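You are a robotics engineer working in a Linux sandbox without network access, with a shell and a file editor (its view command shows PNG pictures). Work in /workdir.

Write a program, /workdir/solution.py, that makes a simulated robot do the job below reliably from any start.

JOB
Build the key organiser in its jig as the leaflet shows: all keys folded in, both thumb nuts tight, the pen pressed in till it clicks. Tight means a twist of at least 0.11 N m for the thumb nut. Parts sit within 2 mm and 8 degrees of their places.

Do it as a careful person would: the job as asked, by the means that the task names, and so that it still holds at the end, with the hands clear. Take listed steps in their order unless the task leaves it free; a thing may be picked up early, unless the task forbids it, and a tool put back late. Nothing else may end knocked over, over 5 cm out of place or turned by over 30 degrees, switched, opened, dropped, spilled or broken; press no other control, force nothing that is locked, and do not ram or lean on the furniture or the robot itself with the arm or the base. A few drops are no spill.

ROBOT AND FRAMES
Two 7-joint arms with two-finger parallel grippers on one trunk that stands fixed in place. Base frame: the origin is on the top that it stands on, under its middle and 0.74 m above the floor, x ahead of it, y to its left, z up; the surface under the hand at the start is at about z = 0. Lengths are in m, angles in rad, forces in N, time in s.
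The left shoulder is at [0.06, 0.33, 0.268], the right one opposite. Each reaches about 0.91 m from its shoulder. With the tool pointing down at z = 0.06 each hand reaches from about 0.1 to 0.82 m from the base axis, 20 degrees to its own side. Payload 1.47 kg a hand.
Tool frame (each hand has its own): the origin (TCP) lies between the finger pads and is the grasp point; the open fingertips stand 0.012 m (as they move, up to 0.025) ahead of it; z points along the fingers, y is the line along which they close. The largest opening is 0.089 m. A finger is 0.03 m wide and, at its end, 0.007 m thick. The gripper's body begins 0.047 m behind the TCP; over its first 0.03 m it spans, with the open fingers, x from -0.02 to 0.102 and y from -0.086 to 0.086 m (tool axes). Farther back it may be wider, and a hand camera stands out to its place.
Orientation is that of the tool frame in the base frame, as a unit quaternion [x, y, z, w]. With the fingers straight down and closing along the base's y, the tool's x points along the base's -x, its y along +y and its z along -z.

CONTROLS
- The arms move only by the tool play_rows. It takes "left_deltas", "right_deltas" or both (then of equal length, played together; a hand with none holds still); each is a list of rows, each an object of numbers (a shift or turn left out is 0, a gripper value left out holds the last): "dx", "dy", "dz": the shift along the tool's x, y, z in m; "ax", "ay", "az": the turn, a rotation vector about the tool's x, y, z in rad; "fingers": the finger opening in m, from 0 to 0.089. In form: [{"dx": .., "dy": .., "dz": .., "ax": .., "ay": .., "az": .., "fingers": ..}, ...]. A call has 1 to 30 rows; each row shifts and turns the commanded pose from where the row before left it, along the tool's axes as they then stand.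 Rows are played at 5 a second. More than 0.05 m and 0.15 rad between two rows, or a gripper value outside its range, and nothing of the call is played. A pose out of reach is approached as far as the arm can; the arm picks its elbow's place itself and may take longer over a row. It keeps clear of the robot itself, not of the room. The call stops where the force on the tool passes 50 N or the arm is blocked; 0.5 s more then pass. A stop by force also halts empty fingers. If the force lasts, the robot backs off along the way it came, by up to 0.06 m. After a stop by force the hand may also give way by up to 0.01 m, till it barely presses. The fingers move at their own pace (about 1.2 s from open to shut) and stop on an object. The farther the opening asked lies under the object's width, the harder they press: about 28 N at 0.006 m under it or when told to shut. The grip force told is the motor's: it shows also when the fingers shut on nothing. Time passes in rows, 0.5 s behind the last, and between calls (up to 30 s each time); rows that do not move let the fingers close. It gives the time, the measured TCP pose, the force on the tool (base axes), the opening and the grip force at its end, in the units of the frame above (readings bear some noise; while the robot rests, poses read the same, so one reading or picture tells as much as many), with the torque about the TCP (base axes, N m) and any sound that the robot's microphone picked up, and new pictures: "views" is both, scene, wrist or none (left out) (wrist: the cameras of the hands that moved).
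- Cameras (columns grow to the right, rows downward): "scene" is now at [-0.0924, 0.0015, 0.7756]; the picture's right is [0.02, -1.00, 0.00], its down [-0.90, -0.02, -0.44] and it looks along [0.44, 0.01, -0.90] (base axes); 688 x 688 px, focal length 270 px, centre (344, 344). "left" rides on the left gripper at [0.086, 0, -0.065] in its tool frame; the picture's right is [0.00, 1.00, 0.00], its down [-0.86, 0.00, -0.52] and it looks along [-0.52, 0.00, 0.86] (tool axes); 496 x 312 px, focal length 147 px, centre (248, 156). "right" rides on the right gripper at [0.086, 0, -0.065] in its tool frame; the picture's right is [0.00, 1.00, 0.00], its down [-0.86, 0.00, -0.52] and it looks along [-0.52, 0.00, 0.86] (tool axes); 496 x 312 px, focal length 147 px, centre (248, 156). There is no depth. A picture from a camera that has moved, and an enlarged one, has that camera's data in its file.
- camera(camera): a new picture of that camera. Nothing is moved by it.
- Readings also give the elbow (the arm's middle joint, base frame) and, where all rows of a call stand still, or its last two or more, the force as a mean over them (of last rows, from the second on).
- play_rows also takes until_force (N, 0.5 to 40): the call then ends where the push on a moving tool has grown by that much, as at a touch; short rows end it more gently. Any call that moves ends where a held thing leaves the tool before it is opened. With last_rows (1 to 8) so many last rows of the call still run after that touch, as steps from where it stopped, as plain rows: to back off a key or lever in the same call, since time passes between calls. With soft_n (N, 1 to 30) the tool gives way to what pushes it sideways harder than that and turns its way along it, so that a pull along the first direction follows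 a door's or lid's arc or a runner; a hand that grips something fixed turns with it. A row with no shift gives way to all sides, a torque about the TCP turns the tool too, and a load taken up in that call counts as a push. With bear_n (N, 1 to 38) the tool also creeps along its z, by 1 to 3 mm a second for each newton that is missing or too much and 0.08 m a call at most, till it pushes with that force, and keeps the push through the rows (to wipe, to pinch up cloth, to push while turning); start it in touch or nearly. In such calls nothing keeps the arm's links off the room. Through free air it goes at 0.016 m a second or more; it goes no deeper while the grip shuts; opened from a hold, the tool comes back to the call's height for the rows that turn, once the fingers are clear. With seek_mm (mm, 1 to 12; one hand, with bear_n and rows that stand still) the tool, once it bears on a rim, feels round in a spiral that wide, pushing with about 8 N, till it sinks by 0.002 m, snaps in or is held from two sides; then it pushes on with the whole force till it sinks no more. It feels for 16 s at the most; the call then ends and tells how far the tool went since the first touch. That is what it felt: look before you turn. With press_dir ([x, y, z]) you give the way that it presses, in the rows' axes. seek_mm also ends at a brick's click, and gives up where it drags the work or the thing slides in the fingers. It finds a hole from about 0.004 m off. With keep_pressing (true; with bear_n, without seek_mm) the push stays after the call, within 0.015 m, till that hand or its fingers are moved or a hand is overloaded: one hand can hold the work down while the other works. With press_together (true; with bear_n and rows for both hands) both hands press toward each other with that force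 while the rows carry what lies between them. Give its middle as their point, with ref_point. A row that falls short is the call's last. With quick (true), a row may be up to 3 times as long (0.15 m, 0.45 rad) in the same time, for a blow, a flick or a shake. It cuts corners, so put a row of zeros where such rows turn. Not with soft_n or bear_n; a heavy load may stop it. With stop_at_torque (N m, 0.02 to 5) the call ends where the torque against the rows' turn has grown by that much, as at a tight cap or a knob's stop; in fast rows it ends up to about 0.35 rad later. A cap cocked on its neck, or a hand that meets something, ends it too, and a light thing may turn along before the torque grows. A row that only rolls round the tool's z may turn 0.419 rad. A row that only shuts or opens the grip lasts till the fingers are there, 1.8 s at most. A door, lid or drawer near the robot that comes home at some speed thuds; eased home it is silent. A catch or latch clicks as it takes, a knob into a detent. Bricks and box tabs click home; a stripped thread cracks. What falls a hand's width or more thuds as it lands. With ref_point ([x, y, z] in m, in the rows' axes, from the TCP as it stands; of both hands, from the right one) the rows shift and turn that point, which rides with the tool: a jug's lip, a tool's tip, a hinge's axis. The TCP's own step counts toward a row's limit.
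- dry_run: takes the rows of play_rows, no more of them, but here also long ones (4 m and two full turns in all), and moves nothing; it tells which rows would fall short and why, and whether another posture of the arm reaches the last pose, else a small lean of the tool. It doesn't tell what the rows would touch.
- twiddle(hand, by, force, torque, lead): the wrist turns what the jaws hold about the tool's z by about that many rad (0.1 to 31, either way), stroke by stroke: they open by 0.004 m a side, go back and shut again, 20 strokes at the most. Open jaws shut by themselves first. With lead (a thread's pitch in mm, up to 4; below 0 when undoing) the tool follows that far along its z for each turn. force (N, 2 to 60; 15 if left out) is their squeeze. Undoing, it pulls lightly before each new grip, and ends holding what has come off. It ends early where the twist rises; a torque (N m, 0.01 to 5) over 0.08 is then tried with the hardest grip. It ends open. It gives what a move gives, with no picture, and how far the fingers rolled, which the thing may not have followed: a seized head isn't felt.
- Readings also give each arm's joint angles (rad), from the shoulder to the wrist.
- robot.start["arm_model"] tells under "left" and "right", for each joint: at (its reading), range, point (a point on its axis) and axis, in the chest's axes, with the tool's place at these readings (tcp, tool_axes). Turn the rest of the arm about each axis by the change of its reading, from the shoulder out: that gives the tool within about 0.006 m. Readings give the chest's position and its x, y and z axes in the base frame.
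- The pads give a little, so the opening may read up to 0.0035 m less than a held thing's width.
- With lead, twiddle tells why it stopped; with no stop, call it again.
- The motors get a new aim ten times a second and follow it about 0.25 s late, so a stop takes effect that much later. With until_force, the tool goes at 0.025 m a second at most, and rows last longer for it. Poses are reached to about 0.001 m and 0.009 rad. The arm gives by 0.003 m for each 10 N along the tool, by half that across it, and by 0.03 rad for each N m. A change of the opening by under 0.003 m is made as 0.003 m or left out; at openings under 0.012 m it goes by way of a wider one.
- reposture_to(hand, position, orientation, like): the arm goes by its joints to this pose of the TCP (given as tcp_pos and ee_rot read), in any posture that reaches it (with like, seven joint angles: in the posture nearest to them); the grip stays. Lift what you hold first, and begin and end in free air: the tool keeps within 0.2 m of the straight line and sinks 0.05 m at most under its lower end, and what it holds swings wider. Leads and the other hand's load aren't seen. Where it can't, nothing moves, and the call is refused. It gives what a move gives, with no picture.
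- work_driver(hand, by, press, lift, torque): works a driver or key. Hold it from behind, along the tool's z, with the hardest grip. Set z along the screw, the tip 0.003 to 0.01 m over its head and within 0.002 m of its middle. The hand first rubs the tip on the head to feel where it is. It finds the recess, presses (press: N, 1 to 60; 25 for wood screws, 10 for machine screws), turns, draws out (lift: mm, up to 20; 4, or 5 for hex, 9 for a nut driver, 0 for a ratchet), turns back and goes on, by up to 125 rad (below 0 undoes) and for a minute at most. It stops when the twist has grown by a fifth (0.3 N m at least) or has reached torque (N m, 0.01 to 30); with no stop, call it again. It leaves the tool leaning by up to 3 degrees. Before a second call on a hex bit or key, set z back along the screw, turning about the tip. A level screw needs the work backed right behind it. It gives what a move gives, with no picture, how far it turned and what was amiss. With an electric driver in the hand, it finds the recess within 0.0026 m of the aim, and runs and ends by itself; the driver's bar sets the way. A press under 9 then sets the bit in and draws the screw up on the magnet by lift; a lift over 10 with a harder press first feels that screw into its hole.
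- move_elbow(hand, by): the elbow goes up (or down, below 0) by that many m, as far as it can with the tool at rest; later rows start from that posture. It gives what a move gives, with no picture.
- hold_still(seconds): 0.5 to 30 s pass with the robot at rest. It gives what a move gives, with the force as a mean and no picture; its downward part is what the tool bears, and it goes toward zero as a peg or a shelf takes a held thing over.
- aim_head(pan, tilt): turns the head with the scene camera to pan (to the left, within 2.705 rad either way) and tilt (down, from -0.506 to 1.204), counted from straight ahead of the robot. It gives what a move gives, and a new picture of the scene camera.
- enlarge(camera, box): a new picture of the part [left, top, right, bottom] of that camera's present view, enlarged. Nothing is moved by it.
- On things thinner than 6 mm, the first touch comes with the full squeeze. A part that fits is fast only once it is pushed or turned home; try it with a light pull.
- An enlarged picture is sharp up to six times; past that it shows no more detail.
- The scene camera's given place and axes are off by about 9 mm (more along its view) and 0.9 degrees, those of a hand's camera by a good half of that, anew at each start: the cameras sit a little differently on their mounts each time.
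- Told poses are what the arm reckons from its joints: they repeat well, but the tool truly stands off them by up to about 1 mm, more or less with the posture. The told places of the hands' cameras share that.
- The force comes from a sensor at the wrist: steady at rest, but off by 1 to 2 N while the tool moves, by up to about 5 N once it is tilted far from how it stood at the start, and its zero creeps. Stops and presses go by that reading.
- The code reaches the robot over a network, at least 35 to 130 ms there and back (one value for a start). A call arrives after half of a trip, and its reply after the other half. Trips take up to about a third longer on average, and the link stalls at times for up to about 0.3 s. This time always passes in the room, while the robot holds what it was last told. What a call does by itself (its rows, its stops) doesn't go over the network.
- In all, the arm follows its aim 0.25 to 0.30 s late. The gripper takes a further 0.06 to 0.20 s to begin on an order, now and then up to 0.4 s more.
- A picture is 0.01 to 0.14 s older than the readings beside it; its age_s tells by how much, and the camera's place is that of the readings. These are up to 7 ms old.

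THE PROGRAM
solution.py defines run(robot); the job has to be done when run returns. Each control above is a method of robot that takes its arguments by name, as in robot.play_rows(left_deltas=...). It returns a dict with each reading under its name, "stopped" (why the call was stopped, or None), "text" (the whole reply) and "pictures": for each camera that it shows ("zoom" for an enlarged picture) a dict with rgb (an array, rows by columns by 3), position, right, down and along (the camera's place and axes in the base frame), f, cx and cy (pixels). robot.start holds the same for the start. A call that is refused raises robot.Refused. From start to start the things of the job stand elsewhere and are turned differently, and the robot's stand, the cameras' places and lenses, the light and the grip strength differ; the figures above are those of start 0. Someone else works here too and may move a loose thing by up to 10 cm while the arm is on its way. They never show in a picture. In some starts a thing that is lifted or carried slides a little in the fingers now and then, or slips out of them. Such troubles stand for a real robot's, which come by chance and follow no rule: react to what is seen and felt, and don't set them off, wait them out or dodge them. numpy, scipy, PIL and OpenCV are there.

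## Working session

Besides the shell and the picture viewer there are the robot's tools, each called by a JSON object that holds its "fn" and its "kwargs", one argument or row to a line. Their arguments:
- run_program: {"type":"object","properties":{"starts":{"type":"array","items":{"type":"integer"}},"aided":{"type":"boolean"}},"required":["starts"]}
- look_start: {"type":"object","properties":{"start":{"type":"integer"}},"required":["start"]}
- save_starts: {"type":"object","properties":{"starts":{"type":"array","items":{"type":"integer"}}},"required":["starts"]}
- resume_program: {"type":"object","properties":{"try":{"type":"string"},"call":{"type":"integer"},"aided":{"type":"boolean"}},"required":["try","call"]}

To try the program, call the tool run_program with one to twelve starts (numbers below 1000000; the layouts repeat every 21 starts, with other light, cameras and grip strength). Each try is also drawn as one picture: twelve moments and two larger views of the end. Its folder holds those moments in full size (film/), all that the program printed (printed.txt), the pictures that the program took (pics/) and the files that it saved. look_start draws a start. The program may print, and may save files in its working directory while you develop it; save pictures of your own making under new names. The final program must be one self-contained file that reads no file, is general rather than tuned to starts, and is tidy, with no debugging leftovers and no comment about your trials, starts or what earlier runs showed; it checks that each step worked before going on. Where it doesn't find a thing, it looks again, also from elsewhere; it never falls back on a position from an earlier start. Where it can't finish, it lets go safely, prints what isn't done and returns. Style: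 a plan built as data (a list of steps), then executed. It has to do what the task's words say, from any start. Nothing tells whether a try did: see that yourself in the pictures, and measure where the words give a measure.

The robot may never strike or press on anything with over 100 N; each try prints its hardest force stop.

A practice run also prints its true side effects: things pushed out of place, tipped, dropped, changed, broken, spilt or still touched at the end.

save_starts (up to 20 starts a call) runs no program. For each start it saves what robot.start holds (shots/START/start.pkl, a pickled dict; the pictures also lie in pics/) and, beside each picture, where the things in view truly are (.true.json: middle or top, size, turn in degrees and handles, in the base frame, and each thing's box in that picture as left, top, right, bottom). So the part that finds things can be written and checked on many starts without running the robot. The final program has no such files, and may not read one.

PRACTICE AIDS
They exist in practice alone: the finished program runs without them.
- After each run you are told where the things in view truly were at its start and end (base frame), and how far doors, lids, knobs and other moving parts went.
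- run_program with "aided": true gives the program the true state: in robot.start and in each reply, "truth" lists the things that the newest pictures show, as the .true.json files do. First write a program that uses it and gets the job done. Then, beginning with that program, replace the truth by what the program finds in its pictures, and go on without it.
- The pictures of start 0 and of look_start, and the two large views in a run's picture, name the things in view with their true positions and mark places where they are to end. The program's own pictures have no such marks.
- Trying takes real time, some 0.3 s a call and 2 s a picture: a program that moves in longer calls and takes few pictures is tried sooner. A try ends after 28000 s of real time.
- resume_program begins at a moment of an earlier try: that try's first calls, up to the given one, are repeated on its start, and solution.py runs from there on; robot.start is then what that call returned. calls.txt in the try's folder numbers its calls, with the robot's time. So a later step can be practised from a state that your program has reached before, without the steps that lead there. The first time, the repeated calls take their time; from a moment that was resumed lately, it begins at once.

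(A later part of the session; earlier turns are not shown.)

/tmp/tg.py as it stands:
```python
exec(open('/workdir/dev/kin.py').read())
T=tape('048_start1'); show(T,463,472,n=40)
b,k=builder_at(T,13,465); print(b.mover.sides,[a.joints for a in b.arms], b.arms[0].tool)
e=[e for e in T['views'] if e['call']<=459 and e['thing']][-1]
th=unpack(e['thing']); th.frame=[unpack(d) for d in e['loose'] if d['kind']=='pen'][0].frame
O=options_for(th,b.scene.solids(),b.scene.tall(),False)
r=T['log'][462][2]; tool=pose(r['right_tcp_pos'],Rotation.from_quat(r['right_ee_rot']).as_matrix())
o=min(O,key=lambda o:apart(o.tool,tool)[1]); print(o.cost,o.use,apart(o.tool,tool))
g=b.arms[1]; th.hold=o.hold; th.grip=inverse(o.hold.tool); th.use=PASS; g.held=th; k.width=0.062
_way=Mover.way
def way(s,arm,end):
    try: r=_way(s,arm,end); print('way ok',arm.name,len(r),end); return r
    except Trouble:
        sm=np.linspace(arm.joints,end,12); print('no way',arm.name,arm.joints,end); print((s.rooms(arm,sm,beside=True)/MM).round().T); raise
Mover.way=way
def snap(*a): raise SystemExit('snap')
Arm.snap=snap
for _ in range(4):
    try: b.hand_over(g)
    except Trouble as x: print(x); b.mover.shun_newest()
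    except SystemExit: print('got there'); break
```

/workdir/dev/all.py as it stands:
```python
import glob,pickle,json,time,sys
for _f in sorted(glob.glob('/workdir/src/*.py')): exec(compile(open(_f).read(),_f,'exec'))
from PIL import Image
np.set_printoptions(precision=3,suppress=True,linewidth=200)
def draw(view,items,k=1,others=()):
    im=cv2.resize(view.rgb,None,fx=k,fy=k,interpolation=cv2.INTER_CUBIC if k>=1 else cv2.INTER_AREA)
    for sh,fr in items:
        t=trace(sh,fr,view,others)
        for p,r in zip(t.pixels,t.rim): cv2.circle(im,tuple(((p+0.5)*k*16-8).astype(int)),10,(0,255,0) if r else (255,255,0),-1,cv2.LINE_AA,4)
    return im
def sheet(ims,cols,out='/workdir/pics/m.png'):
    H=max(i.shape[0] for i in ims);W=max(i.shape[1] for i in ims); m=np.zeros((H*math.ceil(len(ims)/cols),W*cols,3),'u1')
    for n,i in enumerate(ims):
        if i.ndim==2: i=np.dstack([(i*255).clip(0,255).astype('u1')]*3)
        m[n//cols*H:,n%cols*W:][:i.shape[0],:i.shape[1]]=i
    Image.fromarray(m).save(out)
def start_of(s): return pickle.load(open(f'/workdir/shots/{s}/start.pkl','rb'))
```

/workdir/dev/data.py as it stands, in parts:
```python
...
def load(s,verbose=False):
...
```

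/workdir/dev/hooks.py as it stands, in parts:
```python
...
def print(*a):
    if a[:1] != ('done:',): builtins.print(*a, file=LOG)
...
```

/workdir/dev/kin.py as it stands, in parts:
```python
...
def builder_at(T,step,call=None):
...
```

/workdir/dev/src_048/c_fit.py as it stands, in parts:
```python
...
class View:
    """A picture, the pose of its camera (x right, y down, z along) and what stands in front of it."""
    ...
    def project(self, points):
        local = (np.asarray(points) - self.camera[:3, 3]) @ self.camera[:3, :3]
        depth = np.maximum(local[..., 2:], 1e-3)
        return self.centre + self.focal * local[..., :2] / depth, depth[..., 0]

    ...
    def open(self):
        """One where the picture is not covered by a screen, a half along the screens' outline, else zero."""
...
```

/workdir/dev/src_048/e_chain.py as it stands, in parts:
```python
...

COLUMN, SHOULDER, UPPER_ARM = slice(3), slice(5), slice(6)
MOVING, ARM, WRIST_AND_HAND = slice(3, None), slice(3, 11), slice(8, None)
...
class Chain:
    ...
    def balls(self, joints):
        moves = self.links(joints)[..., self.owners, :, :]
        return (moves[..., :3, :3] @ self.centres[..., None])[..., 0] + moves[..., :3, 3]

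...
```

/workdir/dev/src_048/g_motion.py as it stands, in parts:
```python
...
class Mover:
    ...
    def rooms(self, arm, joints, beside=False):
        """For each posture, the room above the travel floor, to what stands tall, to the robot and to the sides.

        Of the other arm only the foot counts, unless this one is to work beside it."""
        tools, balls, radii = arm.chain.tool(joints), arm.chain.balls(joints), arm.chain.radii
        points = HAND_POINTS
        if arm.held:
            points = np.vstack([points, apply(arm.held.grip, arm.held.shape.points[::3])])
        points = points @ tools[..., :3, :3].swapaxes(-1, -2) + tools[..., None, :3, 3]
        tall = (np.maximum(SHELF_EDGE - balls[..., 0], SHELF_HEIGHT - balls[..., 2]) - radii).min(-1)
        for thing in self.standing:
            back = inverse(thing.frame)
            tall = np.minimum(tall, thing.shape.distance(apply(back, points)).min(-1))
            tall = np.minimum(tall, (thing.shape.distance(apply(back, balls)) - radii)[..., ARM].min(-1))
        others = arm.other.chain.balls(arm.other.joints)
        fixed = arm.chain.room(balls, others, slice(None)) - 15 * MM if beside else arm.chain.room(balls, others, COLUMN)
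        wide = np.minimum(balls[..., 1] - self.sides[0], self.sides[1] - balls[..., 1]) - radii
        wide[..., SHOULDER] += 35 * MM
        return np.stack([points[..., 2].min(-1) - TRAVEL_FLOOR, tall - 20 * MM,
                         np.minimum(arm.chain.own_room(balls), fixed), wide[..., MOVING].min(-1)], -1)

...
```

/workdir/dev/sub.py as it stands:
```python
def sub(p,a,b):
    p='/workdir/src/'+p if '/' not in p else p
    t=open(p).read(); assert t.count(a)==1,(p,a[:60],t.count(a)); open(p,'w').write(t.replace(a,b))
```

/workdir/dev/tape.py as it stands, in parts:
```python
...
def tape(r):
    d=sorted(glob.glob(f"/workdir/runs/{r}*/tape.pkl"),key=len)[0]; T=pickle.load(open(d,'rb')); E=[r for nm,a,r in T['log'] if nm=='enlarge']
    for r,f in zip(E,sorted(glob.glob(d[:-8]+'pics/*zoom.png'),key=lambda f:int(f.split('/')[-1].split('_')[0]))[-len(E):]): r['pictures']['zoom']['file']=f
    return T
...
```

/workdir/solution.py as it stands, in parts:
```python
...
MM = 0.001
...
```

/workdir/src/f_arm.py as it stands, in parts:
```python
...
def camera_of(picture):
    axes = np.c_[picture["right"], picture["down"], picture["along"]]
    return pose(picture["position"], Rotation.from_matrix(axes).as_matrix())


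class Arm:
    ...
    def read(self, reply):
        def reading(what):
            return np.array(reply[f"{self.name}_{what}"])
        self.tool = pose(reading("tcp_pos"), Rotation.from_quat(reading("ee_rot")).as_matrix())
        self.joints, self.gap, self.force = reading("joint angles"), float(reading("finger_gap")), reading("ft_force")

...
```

```bash
cd /workdir; export OMP_NUM_THREADS=1; cat > /tmp/th.py <<'E'
exec(open('/workdir/dev/kin.py').read())
import collections
res=collections.defaultdict(list)
for d in sorted(glob.glob('/workdir/runs/0[234]?_start*/tape.pkl')):
    run=d.split('/')[-2]; s=int(run.split('start')[1])%21
    if s not in (1,17,3,7,5,6): continue
    T=pickle.load(open(d,'rb'))
    if not T.get('states'): continue
    try: b,k=builder_at(T,T['states'][0]['step'],len(T['log']))
    except Exception as x: continue
    arm=b.arms[0]; prev=None; worst=np.full(16,-1.); stops=0
    for nm,a,r in T['log']:
        if isinstance(r,str) or 'left_joint angles' not in r: continue
        j=np.array(r['left_joint angles'])
        if prev is not None and np.abs(j-prev).max()>0.01:
            y=(arm.chain.balls(np.linspace(prev,j,20))[...,1]+arm.chain.radii).max(0); worst=np.maximum(worst,y)
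            if nm=='reposture_to' and r['stopped']: stops+=1; print('   stop',run,r['stopped'][:80],y[3:].max())
        prev=j
    print(run,'layout',s,'side',round(b.mover.sides[1],3),'shoulder',worst[3:5].max().round(3),'arm',worst[5:].max().round(3),'stops',stops)
E
python3 /tmp/th.py; python3 - <<'E'
exec(open('/workdir/dev/all.py').read())
ims=[]
for s in (1,17):
    p=start_of(s)['pictures']['scene']; v=View(p['rgb'],camera_of(p),p['f'],(p['cx'],p['cy'])); im=p['rgb'].copy()
    for y in (0.39,0.45,0.5):
        a,b=v.project(np.array([(0.0,y,0),(0.6,y,0)]))[0].astype(int); cv2.line(im,tuple(a),tuple(b),(255,0,0),1)
    ims.append(im)
sheet(ims,2)
E
```

```text
025_start1 layout 1 side 0.388 shoulder 0.448 arm 0.465 stops 0
025_start3 layout 3 side 0.469 shoulder 0.448 arm 0.467 stops 0
025_start5 layout 5 side 0.519 shoulder 0.448 arm 0.524 stops 0
025_start6 layout 6 side 0.518 shoulder 0.448 arm 0.513 stops 0
025_start7 layout 7 side 0.496 shoulder 0.448 arm 0.488 stops 0
026_start1 layout 1 side 0.387 shoulder 0.448 arm 0.466 stops 0
026_start5 layout 5 side 0.519 shoulder 0.448 arm 0.61 stops 0
027_start7 layout 7 side 0.496 shoulder 0.448 arm 0.487 stops 0
028_start1 layout 1 side 0.387 shoulder 0.448 arm 0.466 stops 0
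028_start17 layout 17 side 0.407 shoulder 0.448 arm 0.466 stops 0
029_start24 layout 3 side 0.47 shoulder 0.448 arm 0.469 stops 0
029_start26 layout 5 side 0.52 shoulder 0.448 arm 0.537 stops 0
029_start27 layout 6 side 0.518 shoulder 0.448 arm 0.517 stops 0
029_start28 layout 7 side 0.495 shoulder 0.448 arm 0.487 stops 0
   stop 030_start27 stopped (left hand): the held thing left the tool; the commanded pose is now the 0.4486233728893604
030_start27 layout 6 side 0.518 shoulder 0.448 arm 0.517 stops 1
039_start5 layout 5 side 0.519 shoulder 0.448 arm 0.537 stops 0
039_start7 layout 7 side 0.496 shoulder 0.448 arm 0.488 stops 0
041_start5 layout 5 side 0.519 shoulder 0.448 arm 0.536 stops 0
041_start7 layout 7 side 0.495 shoulder 0.448 arm 0.496 stops 0
046_start1 layout 1 side 0.387 shoulder 0.448 arm 0.466 stops 0
048_start1 layout 1 side 0.388 shoulder 0.448 arm 0.466 stops 0
```

View /workdir/pics/m.png

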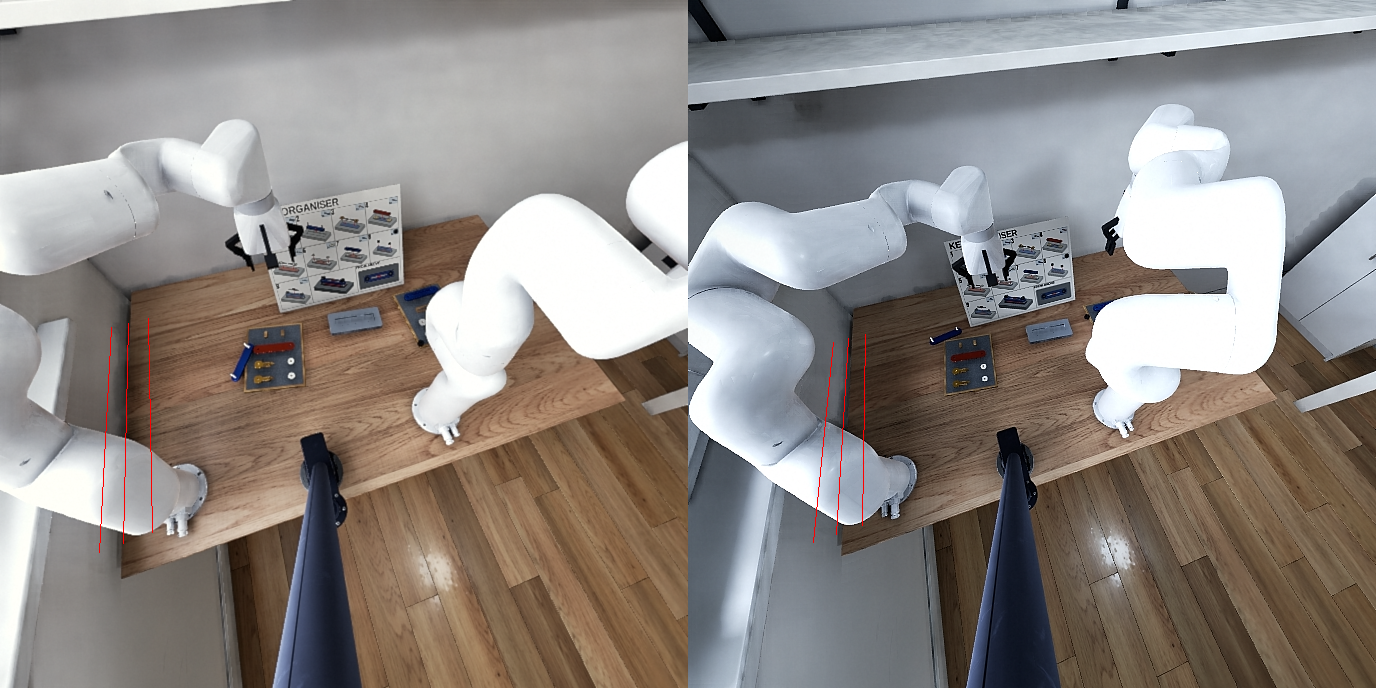

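```bash
cd /workdir; export OMP_NUM_THREADS=1; grep -n "SHOULDER" src/*.py; python3 - <<'E'
exec(open('/workdir/dev/sub.py').read())
sub('g_motion.py','''        wide[..., SHOULDER] += 35 * MM
''','')
sub('g_motion.py','wide[..., MOVING].min(-1)','wide[..., PAST_SHOULDER].min(-1)')
sub('e_chain.py','COLUMN, SHOULDER, UPPER_ARM = slice(3), slice(5), slice(6)','COLUMN, UPPER_ARM, PAST_SHOULDER = slice(3), slice(6), slice(5, None)')
E
python3 /tmp/tg.py | tail -22; python3 dev/build.py; python3 -m pyflakes solution.py 2>/dev/null; awk 'length>130' solution.py | wc -l; awk '{ if (length>m) m=length } END {print m}' solution.py
```

```text
src/e_chain.py:5:COLUMN, SHOULDER, UPPER_ARM = slice(3), slice(5), slice(6)
src/g_motion.py:52:        wide[..., SHOULDER] += 35 * MM
463 play_rows r 3 {'bear_n': 4, 'press_dir': [0.0014124223142719676, -0.0014164235106296785, 0.9999979994018212]} 917.7 [ 253.8 -556.3   20.6] F [0.4, -1.2, 3.2] T [-0.05, 0.05, 0.01] g 62.4 
464 play_rows r 2 {} 918.7 [ 252.5 -555.2   30.8] F [0.1, 0.4, 0.1] T [-0.06, 0.01, -0.01] g 62.4 
465 play_rows r 3 {} 919.9 [ 252.5 -556.    92.2] F [0.0, 0.2, 0.0] T [-0.03, 0.0, 0.0] g 62.4 
466 reposture_to r 0 {} 921.8 [ 262.1 -441.2  108.6] F [-0.4, 0.1, 0.3] T [-0.04, -0.05, -0.03] g 62.4 
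467 reposture_to r 0 {} 924.9 [310.5 -14.1 192.7] F [-0.1, 0.9, 1.7] T [-0.23, 0.09, -0.05] g 62.4 
468 play_rows r 1 {} 925.6 [310.1 -15.  217.1] F [0.0, 1.1, 1.4] T [-0.17, 0.08, -0.06] g 62.4 
469 reposture_to REFUSED it found no way there; nothing moved
470 reposture_to r 0 {} 929.3 [263.8   7.4 218.2] F [-0.4, 0.7, 1.5] T [-0.23, 0.03, -0.07] g 62.4 
471 reposture_to r 0 {} 931.5 [239.    4.8 209.7] F [-0.7, 0.7, 1.3] T [-0.23, -0.03, -0.08] g 62.4 
472 reposture_to r 0 {} 933.8 [249.1 -14.7 206.9] F [-0.6, 0.4, 0.9] T [-0.17, -0.04, -0.09] g 62.4 
[np.float64(-0.7905158052117531), np.float64(0.387718347888344)] [array([-1.281, -0.595,  1.066,  2.201,  0.538,  1.302, -1.597]), array([-0.794, -0.349, -0.077,  2.827, -0.044,  0.665, -2.398])] [[ 0.416 -0.909 -0.002  0.46 ]
 [-0.909 -0.416 -0.003  0.33 ]
 [ 0.002  0.003 -1.     0.25 ]
 [ 0.     0.     0.     1.   ]]
12.038553412525975 is laid down elsewhere (np.float64(0.0011666110033350752), np.float64(0.003112977574301648))
way ok right 1 [ 0.619 -0.392  0.     2.692  1.326  0.741  1.841]
way ok left 2 [ 0.286  0.177  0.     1.853  0.711  1.706 -0.054]
got there
2503 lines
0
129
```

```bash
cd /workdir; cp solution.py dev/final_052.py; rm -rf dev/src_052; cp -r src dev/src_052
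```

```text
(no output)
```

{"fn": "run_program", "kwargs": {
  "starts": [64,65,66,67,68,80,83]
}}

```text
start 64: the program ran to its end; ended at 962 s after 466 calls; force stops 0; side effects: none; picture: runs/052_start64/film.png
truly, at the start (base frame, m): key jig middle [0.39, -0.212, 0.009], turned -97.0 degrees; post scale middle [0.354, 0.142, 0.023], turned 146.0 degrees; brass door key middle [0.325, 0.081, 0.017], turned -101.0 degrees; brass door key middle [0.28, 0.09, 0.017], turned -101.0 degrees; steel door key middle [0.32, -0.423, 0.017], turned -88.0 degrees; steel door key middle [0.275, -0.424, 0.017], turned -88.0 degrees; liner plate middle [0.368, 0.044, 0.017], turned -101.0 degrees; spacer ring middle [0.31, 0.007, 0.018], turned -101.0 degrees; spacer ring middle [0.266, 0.015, 0.018], turned -101.0 degrees; pen scale middle [0.42, -0.448, 0.02], turned -88.0 degrees; thumb nut middle [0.321, -0.513, 0.014], turned -64.0 degrees; thumb nut middle [0.254, -0.372, 0.014], turned -93.0 degrees; mini pen middle [0.254, -0.555, 0.003], turned 0.0 degrees; key organiser parts board middle [0.349, 0.048, 0.009], turned -101.0 degrees; key organiser leaflet middle [0.586, -0.209, 0.133], turned -91.0 degrees
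truly, at the end (base frame, m): key jig middle [0.39, -0.212, 0.009], turned -97.0 degrees; post scale middle [0.39, -0.211, 0.029], turned 83.0 degrees; brass door key middle [0.393, -0.18, 0.021], turned -97.0 degrees; brass door key middle [0.385, -0.242, 0.021], turned 82.0 degrees; steel door key middle [0.393, -0.18, 0.025], turned -97.0 degrees; steel door key middle [0.386, -0.242, 0.025], turned 83.0 degrees; liner plate middle [0.39, -0.212, 0.023], turned -97.0 degrees; spacer ring middle [0.395, -0.165, 0.028], turned -141.0 degrees; spacer ring middle [0.384, -0.257, 0.028], turned -126.0 degrees; pen scale middle [0.39, -0.212, 0.034], turned -97.0 degrees; thumb nut middle [0.396, -0.165, 0.044], turned -90.0 degrees; thumb nut middle [0.384, -0.258, 0.044], turned 29.0 degrees; mini pen middle [0.39, -0.213, 0.04], turned 83.0 degrees; key organiser leaflet middle [0.586, -0.209, 0.133], turned -91.0 degrees; key organiser parts board middle [0.35, -0.45, 0.008], turned -88.0 degrees; key organiser parts board middle [0.349, 0.048, 0.009], turned -101.0 degrees
done: lay the post scale in the jig's pocket
done: put a brass key on its post
done: put a brass key on its post
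done: have both brass keys folded in
done: put the liner on the posts
done: put a steel key on its post
done: put a steel key on its post
done: put a spacer ring on its post
done: put a spacer ring on its post
done: have both steel keys folded in
done: put the pen scale on the posts, slot up
done: screw a thumb nut on tight
done: screw a thumb nut on tight
done: press the pen in till it clicks

start 65: the program ran to its end; ended at 1097 s after 580 calls; force stops 0; side effects: none; picture: runs/052_start65/film.png
truly, at the start (base frame, m): key jig middle [0.235, 0.142, 0.009], turned -55.0 degrees; post scale middle [0.257, 0.342, 0.028], turned 91.0 degrees; brass door key middle [0.267, 0.379, 0.014], turned -97.0 degrees; brass door key middle [0.233, 0.38, 0.017], turned -89.0 degrees; steel door key middle [0.282, -0.198, 0.017], turned -90.0 degrees; steel door key middle [0.237, -0.199, 0.017], turned -90.0 degrees; liner plate middle [0.328, 0.354, 0.017], turned -89.0 degrees; spacer ring middle [0.234, 0.304, 0.018], turned -89.0 degrees; pen scale middle [0.382, -0.226, 0.02], turned -90.0 degrees; thumb nut middle [0.198, -0.219, 0.008], turned 70.0 degrees; thumb nut middle [0.389, -0.132, 0.008], turned -100.0 degrees; mini pen middle [0.295, -0.277, 0.011], turned -111.0 degrees; key organiser leaflet middle [0.537, 0.062, 0.133], turned -89.0 degrees; key organiser parts board middle [0.308, 0.353, 0.009], turned -89.0 degrees; key organiser parts board middle [0.312, -0.226, 0.008], turned -90.0 degrees
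truly, at the end (base frame, m): key jig middle [0.235, 0.142, 0.009], turned -55.0 degrees; post scale middle [0.235, 0.142, 0.029], turned 126.0 degrees; brass door key middle [0.253, 0.117, 0.021], turned 126.0 degrees; brass door key middle [0.217, 0.167, 0.021], turned -54.0 degrees; steel door key middle [0.254, 0.117, 0.025], turned 125.0 degrees; steel door key middle [0.217, 0.167, 0.025], turned -54.0 degrees; liner plate middle [0.235, 0.142, 0.023], turned 126.0 degrees; spacer ring middle [0.208, 0.179, 0.028], turned -112.0 degrees; pen scale middle [0.235, 0.141, 0.034], turned -54.0 degrees; thumb nut middle [0.263, 0.103, 0.044], turned -25.0 degrees; thumb nut middle [0.208, 0.18, 0.044], turned -146.0 degrees; mini pen middle [0.236, 0.14, 0.04], turned 126.0 degrees; key organiser leaflet middle [0.537, 0.062, 0.133], turned -89.0 degrees; key organiser parts board middle [0.308, 0.353, 0.009], turned -89.0 degrees; key organiser parts board middle [0.312, -0.226, 0.008], turned -90.0 degrees
done: lay the post scale in the jig's pocket
done: put a brass key on its post
done: put a brass key on its post
done: have both brass keys folded in
done: put the liner on the posts
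done: put a steel key on its post
the steel key slipped out of the fingers
done: put a steel key on its post
done: put a spacer ring on its post
done: put a spacer ring on its post
done: have both steel keys folded in
done: put the pen scale on the posts, slot up
done: screw a thumb nut on tight
done: screw a thumb nut on tight
done: press the pen in till it clicks

start 66: the program ran to its end; ended at 996 s after 497 calls; force stops 0; side effects: none; picture: runs/052_start66/film.png
truly, at the start (base frame, m): key jig middle [0.264, -0.204, 0.009], turned -34.0 degrees; post scale middle [0.306, 0.113, 0.028], turned -88.0 degrees; brass door key middle [0.282, 0.158, 0.019], turned -91.0 degrees; brass door key middle [0.235, 0.158, 0.017], turned -90.0 degrees; steel door key middle [0.28, -0.382, 0.017], turned -90.0 degrees; steel door key middle [0.235, -0.382, 0.017], turned -90.0 degrees; liner plate middle [0.33, 0.13, 0.017], turned -90.0 degrees; spacer ring middle [0.287, 0.08, 0.015], turned -90.0 degrees; spacer ring middle [0.235, 0.082, 0.018], turned -90.0 degrees; pen scale middle [0.38, -0.41, 0.02], turned -90.0 degrees; thumb nut middle [0.244, -0.452, 0.014], turned 100.0 degrees; thumb nut middle [0.271, -0.513, 0.01], turned -8.0 degrees; mini pen middle [0.33, -0.409, 0.015], turned -90.0 degrees; key organiser leaflet middle [0.538, -0.084, 0.133], turned -87.0 degrees; key organiser parts board middle [0.31, 0.13, 0.009], turned -90.0 degrees; key organiser parts board middle [0.31, -0.41, 0.008], turned -90.0 degrees
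truly, at the end (base frame, m): key jig middle [0.26, -0.202, 0.009], turned -34.0 degrees; post scale middle [0.26, -0.202, 0.029], turned -34.0 degrees; brass door key middle [0.286, -0.22, 0.021], turned 146.0 degrees; brass door key middle [0.235, -0.185, 0.021], turned -34.0 degrees; steel door key middle [0.234, -0.185, 0.025], turned -34.0 degrees; steel door key middle [0.286, -0.219, 0.025], turned 145.0 degrees; liner plate middle [0.26, -0.203, 0.023], turned -34.0 degrees; spacer ring middle [0.299, -0.229, 0.028], turned -153.0 degrees; spacer ring middle [0.221, -0.176, 0.028], turned -144.0 degrees; pen scale middle [0.26, -0.202, 0.034], turned -34.0 degrees; thumb nut middle [0.221, -0.176, 0.044], turned 110.0 degrees; thumb nut middle [0.299, -0.229, 0.044], turned -96.0 degrees; mini pen middle [0.259, -0.202, 0.04], turned -33.0 degrees; key organiser parts board middle [0.31, -0.41, 0.008], turned -90.0 degrees; key organiser leaflet middle [0.538, -0.084, 0.133], turned -87.0 degrees; key organiser parts board middle [0.31, 0.13, 0.009], turned -90.0 degrees
done: lay the post scale in the jig's pocket
done: put a brass key on its post
done: put a brass key on its post
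done: have both brass keys folded in
done: put the liner on the posts
done: put a steel key on its post
done: put a steel key on its post
done: put a spacer ring on its post
done: put a spacer ring on its post
done: have both steel keys folded in
done: put the pen scale on the posts, slot up
done: screw a thumb nut on tight
done: screw a thumb nut on tight
done: press the pen in till it clicks

start 67: the program ran to its end; ended at 1127 s after 611 calls; force stops 0; side effects: none; picture: runs/052_start67/film.png
truly, at the start (base frame, m): key jig middle [0.283, 0.108, 0.009], turned -19.0 degrees; post scale middle [0.417, 0.357, 0.027], turned 178.0 degrees; brass door key middle [0.28, 0.358, 0.017], turned -90.0 degrees; brass door key middle [0.235, 0.358, 0.017], turned -90.0 degrees; steel door key middle [0.28, -0.182, 0.017], turned -90.0 degrees; steel door key middle [0.235, -0.182, 0.017], turned -90.0 degrees; liner plate middle [0.33, 0.33, 0.017], turned -90.0 degrees; spacer ring middle [0.28, 0.282, 0.018], turned -90.0 degrees; spacer ring middle [0.235, 0.282, 0.018], turned -90.0 degrees; pen scale middle [0.38, -0.21, 0.02], turned -90.0 degrees; thumb nut middle [0.267, -0.294, 0.014], turned -37.0 degrees; thumb nut middle [0.197, -0.24, 0.008], turned -16.0 degrees; mini pen middle [0.425, -0.22, 0.003], turned 85.0 degrees; key organiser parts board middle [0.31, 0.33, 0.009], turned -90.0 degrees; key organiser leaflet middle [0.541, 0.088, 0.133], turned -91.0 degrees; key organiser parts board middle [0.31, -0.21, 0.008], turned -90.0 degrees
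truly, at the end (base frame, m): key jig middle [0.283, 0.108, 0.009], turned -19.0 degrees; post scale middle [0.283, 0.108, 0.029], turned 161.0 degrees; brass door key middle [0.253, 0.118, 0.021], turned -20.0 degrees; brass door key middle [0.313, 0.098, 0.021], turned 161.0 degrees; liner plate middle [0.283, 0.108, 0.023], turned 161.0 degrees; spacer ring middle [0.328, 0.093, 0.028], turned 95.0 degrees; spacer ring middle [0.238, 0.124, 0.028], turned -115.0 degrees; pen scale middle [0.283, 0.108, 0.034], turned -19.0 degrees; thumb nut middle [0.327, 0.093, 0.044], turned -15.0 degrees; thumb nut middle [0.238, 0.124, 0.044], turned -22.0 degrees; mini pen middle [0.284, 0.108, 0.04], turned 161.0 degrees; key organiser leaflet middle [0.541, 0.088, 0.133], turned -91.0 degrees; key organiser parts board middle [0.31, 0.329, 0.009], turned -90.0 degrees; key organiser parts board middle [0.31, -0.21, 0.008], turned -90.0 degrees
done: lay the post scale in the jig's pocket
the brass key slipped out of the fingers
done: put a brass key on its post
done: put a brass key on its post
done: have both brass keys folded in
done: put the liner on the posts
done: put a steel key on its post
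done: put a steel key on its post
the spacer ring does not sit in the fingers as it should
the spacer ring does not sit in the fingers as it should
done: put a spacer ring on its post
the spacer ring slipped out of the fingers
done: put a spacer ring on its post
done: have both steel keys folded in
done: put the pen scale on the posts, slot up
done: screw a thumb nut on tight
done: screw a thumb nut on tight
done: press the pen in till it clicks

start 68: the program ran to its end; ended at 1046 s after 507 calls; force stops 0; side effects: none; picture: runs/052_start68/film.png
truly, at the start (base frame, m): key jig middle [0.198, -0.065, 0.009], turned -56.0 degrees; post scale middle [0.15, 0.149, 0.023], turned 77.0 degrees; brass door key middle [0.23, 0.208, 0.017], turned -90.0 degrees; brass door key middle [0.185, 0.208, 0.017], turned -90.0 degrees; steel door key middle [0.23, -0.332, 0.017], turned -90.0 degrees; steel door key middle [0.185, -0.332, 0.017], turned -90.0 degrees; liner plate middle [0.28, 0.18, 0.017], turned -90.0 degrees; spacer ring middle [0.23, 0.132, 0.018], turned -90.0 degrees; spacer ring middle [0.179, 0.135, 0.016], turned -98.0 degrees; pen scale middle [0.33, -0.36, 0.02], turned -90.0 degrees; thumb nut middle [0.26, -0.438, 0.014], turned -117.0 degrees; mini pen middle [0.28, -0.359, 0.015], turned -90.0 degrees; key organiser leaflet middle [0.51, -0.037, 0.133], turned -88.0 degrees; key organiser parts board middle [0.26, -0.36, 0.008], turned -90.0 degrees; key organiser parts board middle [0.26, 0.18, 0.009], turned -90.0 degrees
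truly, at the end (base frame, m): key jig middle [0.198, -0.065, 0.009], turned -56.0 degrees; post scale middle [0.198, -0.065, 0.029], turned -55.0 degrees; brass door key middle [0.216, -0.092, 0.021], turned 125.0 degrees; brass door key middle [0.18, -0.041, 0.021], turned -55.0 degrees; steel door key middle [0.216, -0.092, 0.025], turned 125.0 degrees; steel door key middle [0.181, -0.04, 0.025], turned -55.0 degrees; liner plate middle [0.198, -0.066, 0.023], turned -55.0 degrees; spacer ring middle [0.172, -0.027, 0.028], turned -131.0 degrees; pen scale middle [0.198, -0.066, 0.034], turned -56.0 degrees; thumb nut middle [0.225, -0.104, 0.044], turned 37.0 degrees; thumb nut middle [0.171, -0.027, 0.044], turned -70.0 degrees; mini pen middle [0.197, -0.065, 0.04], turned -55.0 degrees; key organiser parts board middle [0.26, 0.18, 0.009], turned -90.0 degrees; key organiser leaflet middle [0.51, -0.037, 0.133], turned -88.0 degrees; key organiser parts board middle [0.259, -0.36, 0.008], turned -90.0 degrees
done: lay the post scale in the jig's pocket
done: put a brass key on its post
done: put a brass key on its post
done: have both brass keys folded in
done: put the liner on the posts
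done: put a steel key on its post
done: put a steel key on its post
done: put a spacer ring on its post
done: put a spacer ring on its post
done: have both steel keys folded in
done: put the pen scale on the posts, slot up
the thumb nut cannot be taken: the place is out of reach
done: screw a thumb nut on tight
done: screw a thumb nut on tight
the pen is not where it was seen
done: press the pen in till it clicks

start 80: the program ran to its end; ended at 887 s after 427 calls; force stops 0; side effects: none; picture: runs/052_start80/film.png
truly, at the start (base frame, m): key jig middle [0.386, -0.234, 0.009], turned 85.0 degrees; post scale middle [0.482, 0.129, 0.016], turned -80.0 degrees; brass door key middle [0.324, 0.098, 0.017], turned -97.0 degrees; brass door key middle [0.279, 0.103, 0.017], turned -97.0 degrees; steel door key middle [0.323, -0.454, 0.017], turned -92.0 degrees; steel door key middle [0.278, -0.453, 0.017], turned -92.0 degrees; liner plate middle [0.37, 0.064, 0.017], turned -97.0 degrees; spacer ring middle [0.315, 0.023, 0.018], turned -97.0 degrees; spacer ring middle [0.27, 0.028, 0.018], turned -97.0 degrees; pen scale middle [0.422, -0.485, 0.02], turned -92.0 degrees; thumb nut middle [0.296, -0.521, 0.014], turned 38.0 degrees; thumb nut middle [0.403, -0.393, 0.009], turned -134.0 degrees; mini pen middle [0.373, -0.482, 0.015], turned -92.0 degrees; key organiser leaflet middle [0.593, -0.174, 0.133], turned -90.0 degrees; key organiser parts board middle [0.351, 0.067, 0.009], turned -97.0 degrees; key organiser parts board middle [0.352, -0.483, 0.008], turned -92.0 degrees
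truly, at the end (base frame, m): key jig middle [0.386, -0.234, 0.009], turned 85.0 degrees; post scale middle [0.386, -0.234, 0.029], turned -96.0 degrees; brass door key middle [0.389, -0.203, 0.021], turned -96.0 degrees; steel door key middle [0.389, -0.203, 0.025], turned -96.0 degrees; liner plate middle [0.385, -0.234, 0.023], turned -96.0 degrees; spacer ring middle [0.39, -0.187, 0.028], turned -153.0 degrees; pen scale middle [0.386, -0.234, 0.034], turned -95.0 degrees; thumb nut middle [0.381, -0.281, 0.044], turned 77.0 degrees; thumb nut middle [0.39, -0.188, 0.044], turned -171.0 degrees; mini pen middle [0.386, -0.233, 0.04], turned -95.0 degrees; key organiser leaflet middle [0.593, -0.174, 0.133], turned -90.0 degrees; key organiser parts board middle [0.352, -0.483, 0.008], turned -92.0 degrees; key organiser parts board middle [0.351, 0.067, 0.009], turned -97.0 degrees
done: lay the post scale in the jig's pocket
done: put a brass key on its post
done: put a brass key on its post
done: have both brass keys folded in
done: put the liner on the posts
done: put a steel key on its post
done: put a steel key on its post
done: put a spacer ring on its post
done: put a spacer ring on its post
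done: have both steel keys folded in
done: put the pen scale on the posts, slot up
done: screw a thumb nut on tight
done: screw a thumb nut on tight
done: press the pen in till it clicks

start 83: the program ran to its end; ended at 1016 s after 489 calls; force stops 0; side effects: none; picture: runs/052_start83/film.png
truly, at the start (base frame, m): key jig middle [0.224, -0.12, 0.009], turned 101.0 degrees; post scale middle [0.335, 0.319, 0.024], turned 44.0 degrees; brass door key middle [0.275, 0.268, 0.017], turned -95.0 degrees; brass door key middle [0.231, 0.274, 0.017], turned -97.0 degrees; steel door key middle [0.28, -0.282, 0.017], turned -90.0 degrees; steel door key middle [0.235, -0.282, 0.017], turned -90.0 degrees; liner plate middle [0.322, 0.235, 0.023], turned -97.0 degrees; spacer ring middle [0.266, 0.193, 0.018], turned -97.0 degrees; spacer ring middle [0.222, 0.199, 0.018], turned -97.0 degrees; pen scale middle [0.38, -0.31, 0.02], turned -90.0 degrees; thumb nut middle [0.319, -0.217, 0.008], turned -149.0 degrees; thumb nut middle [0.257, -0.402, 0.01], turned 154.0 degrees; mini pen middle [0.364, -0.417, 0.003], turned -173.0 degrees; key organiser leaflet middle [0.554, -0.018, 0.133], turned -91.0 degrees; key organiser parts board middle [0.31, -0.31, 0.008], turned -90.0 degrees; key organiser parts board middle [0.302, 0.237, 0.009], turned -97.0 degrees
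truly, at the end (base frame, m): key jig middle [0.223, -0.12, 0.009], turned 101.0 degrees; post scale middle [0.224, -0.12, 0.029], turned -79.0 degrees; liner plate middle [0.224, -0.12, 0.023], turned -79.0 degrees; pen scale middle [0.224, -0.119, 0.034], turned 101.0 degrees; thumb nut middle [0.215, -0.074, 0.044], turned 151.0 degrees; thumb nut middle [0.233, -0.166, 0.044], turned 162.0 degrees; mini pen middle [0.224, -0.118, 0.04], turned -78.0 degrees; key organiser parts board middle [0.31, -0.31, 0.008], turned -90.0 degrees; key organiser leaflet middle [0.554, -0.018, 0.133], turned -91.0 degrees; key organiser parts board middle [0.302, 0.237, 0.009], turned -97.0 degrees
done: lay the post scale in the jig's pocket
done: put a brass key on its post
done: put a brass key on its post
done: have both brass keys folded in
done: put the liner on the posts
done: put a steel key on its post
done: put a steel key on its post
done: put a spacer ring on its post
done: put a spacer ring on its post
done: have both steel keys folded in
done: put the pen scale on the posts, slot up
done: screw a thumb nut on tight
done: screw a thumb nut on tight
done: press the pen in till it clicks
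```

```bash
cd /workdir; cmp solution.py dev/final_052.py && echo same; wc -l solution.py; ls runs | tail -20
```

```text
same
2503 solution.py
046_start20
046_start4
046_start8
047_start1
048_start1
048_start13
048_start16
048_start18
048_start2
048_start9
049_start9
050_start9
051_start1
052_start64
052_start65
052_start66
052_start67
052_start68
052_start80
052_start83
```

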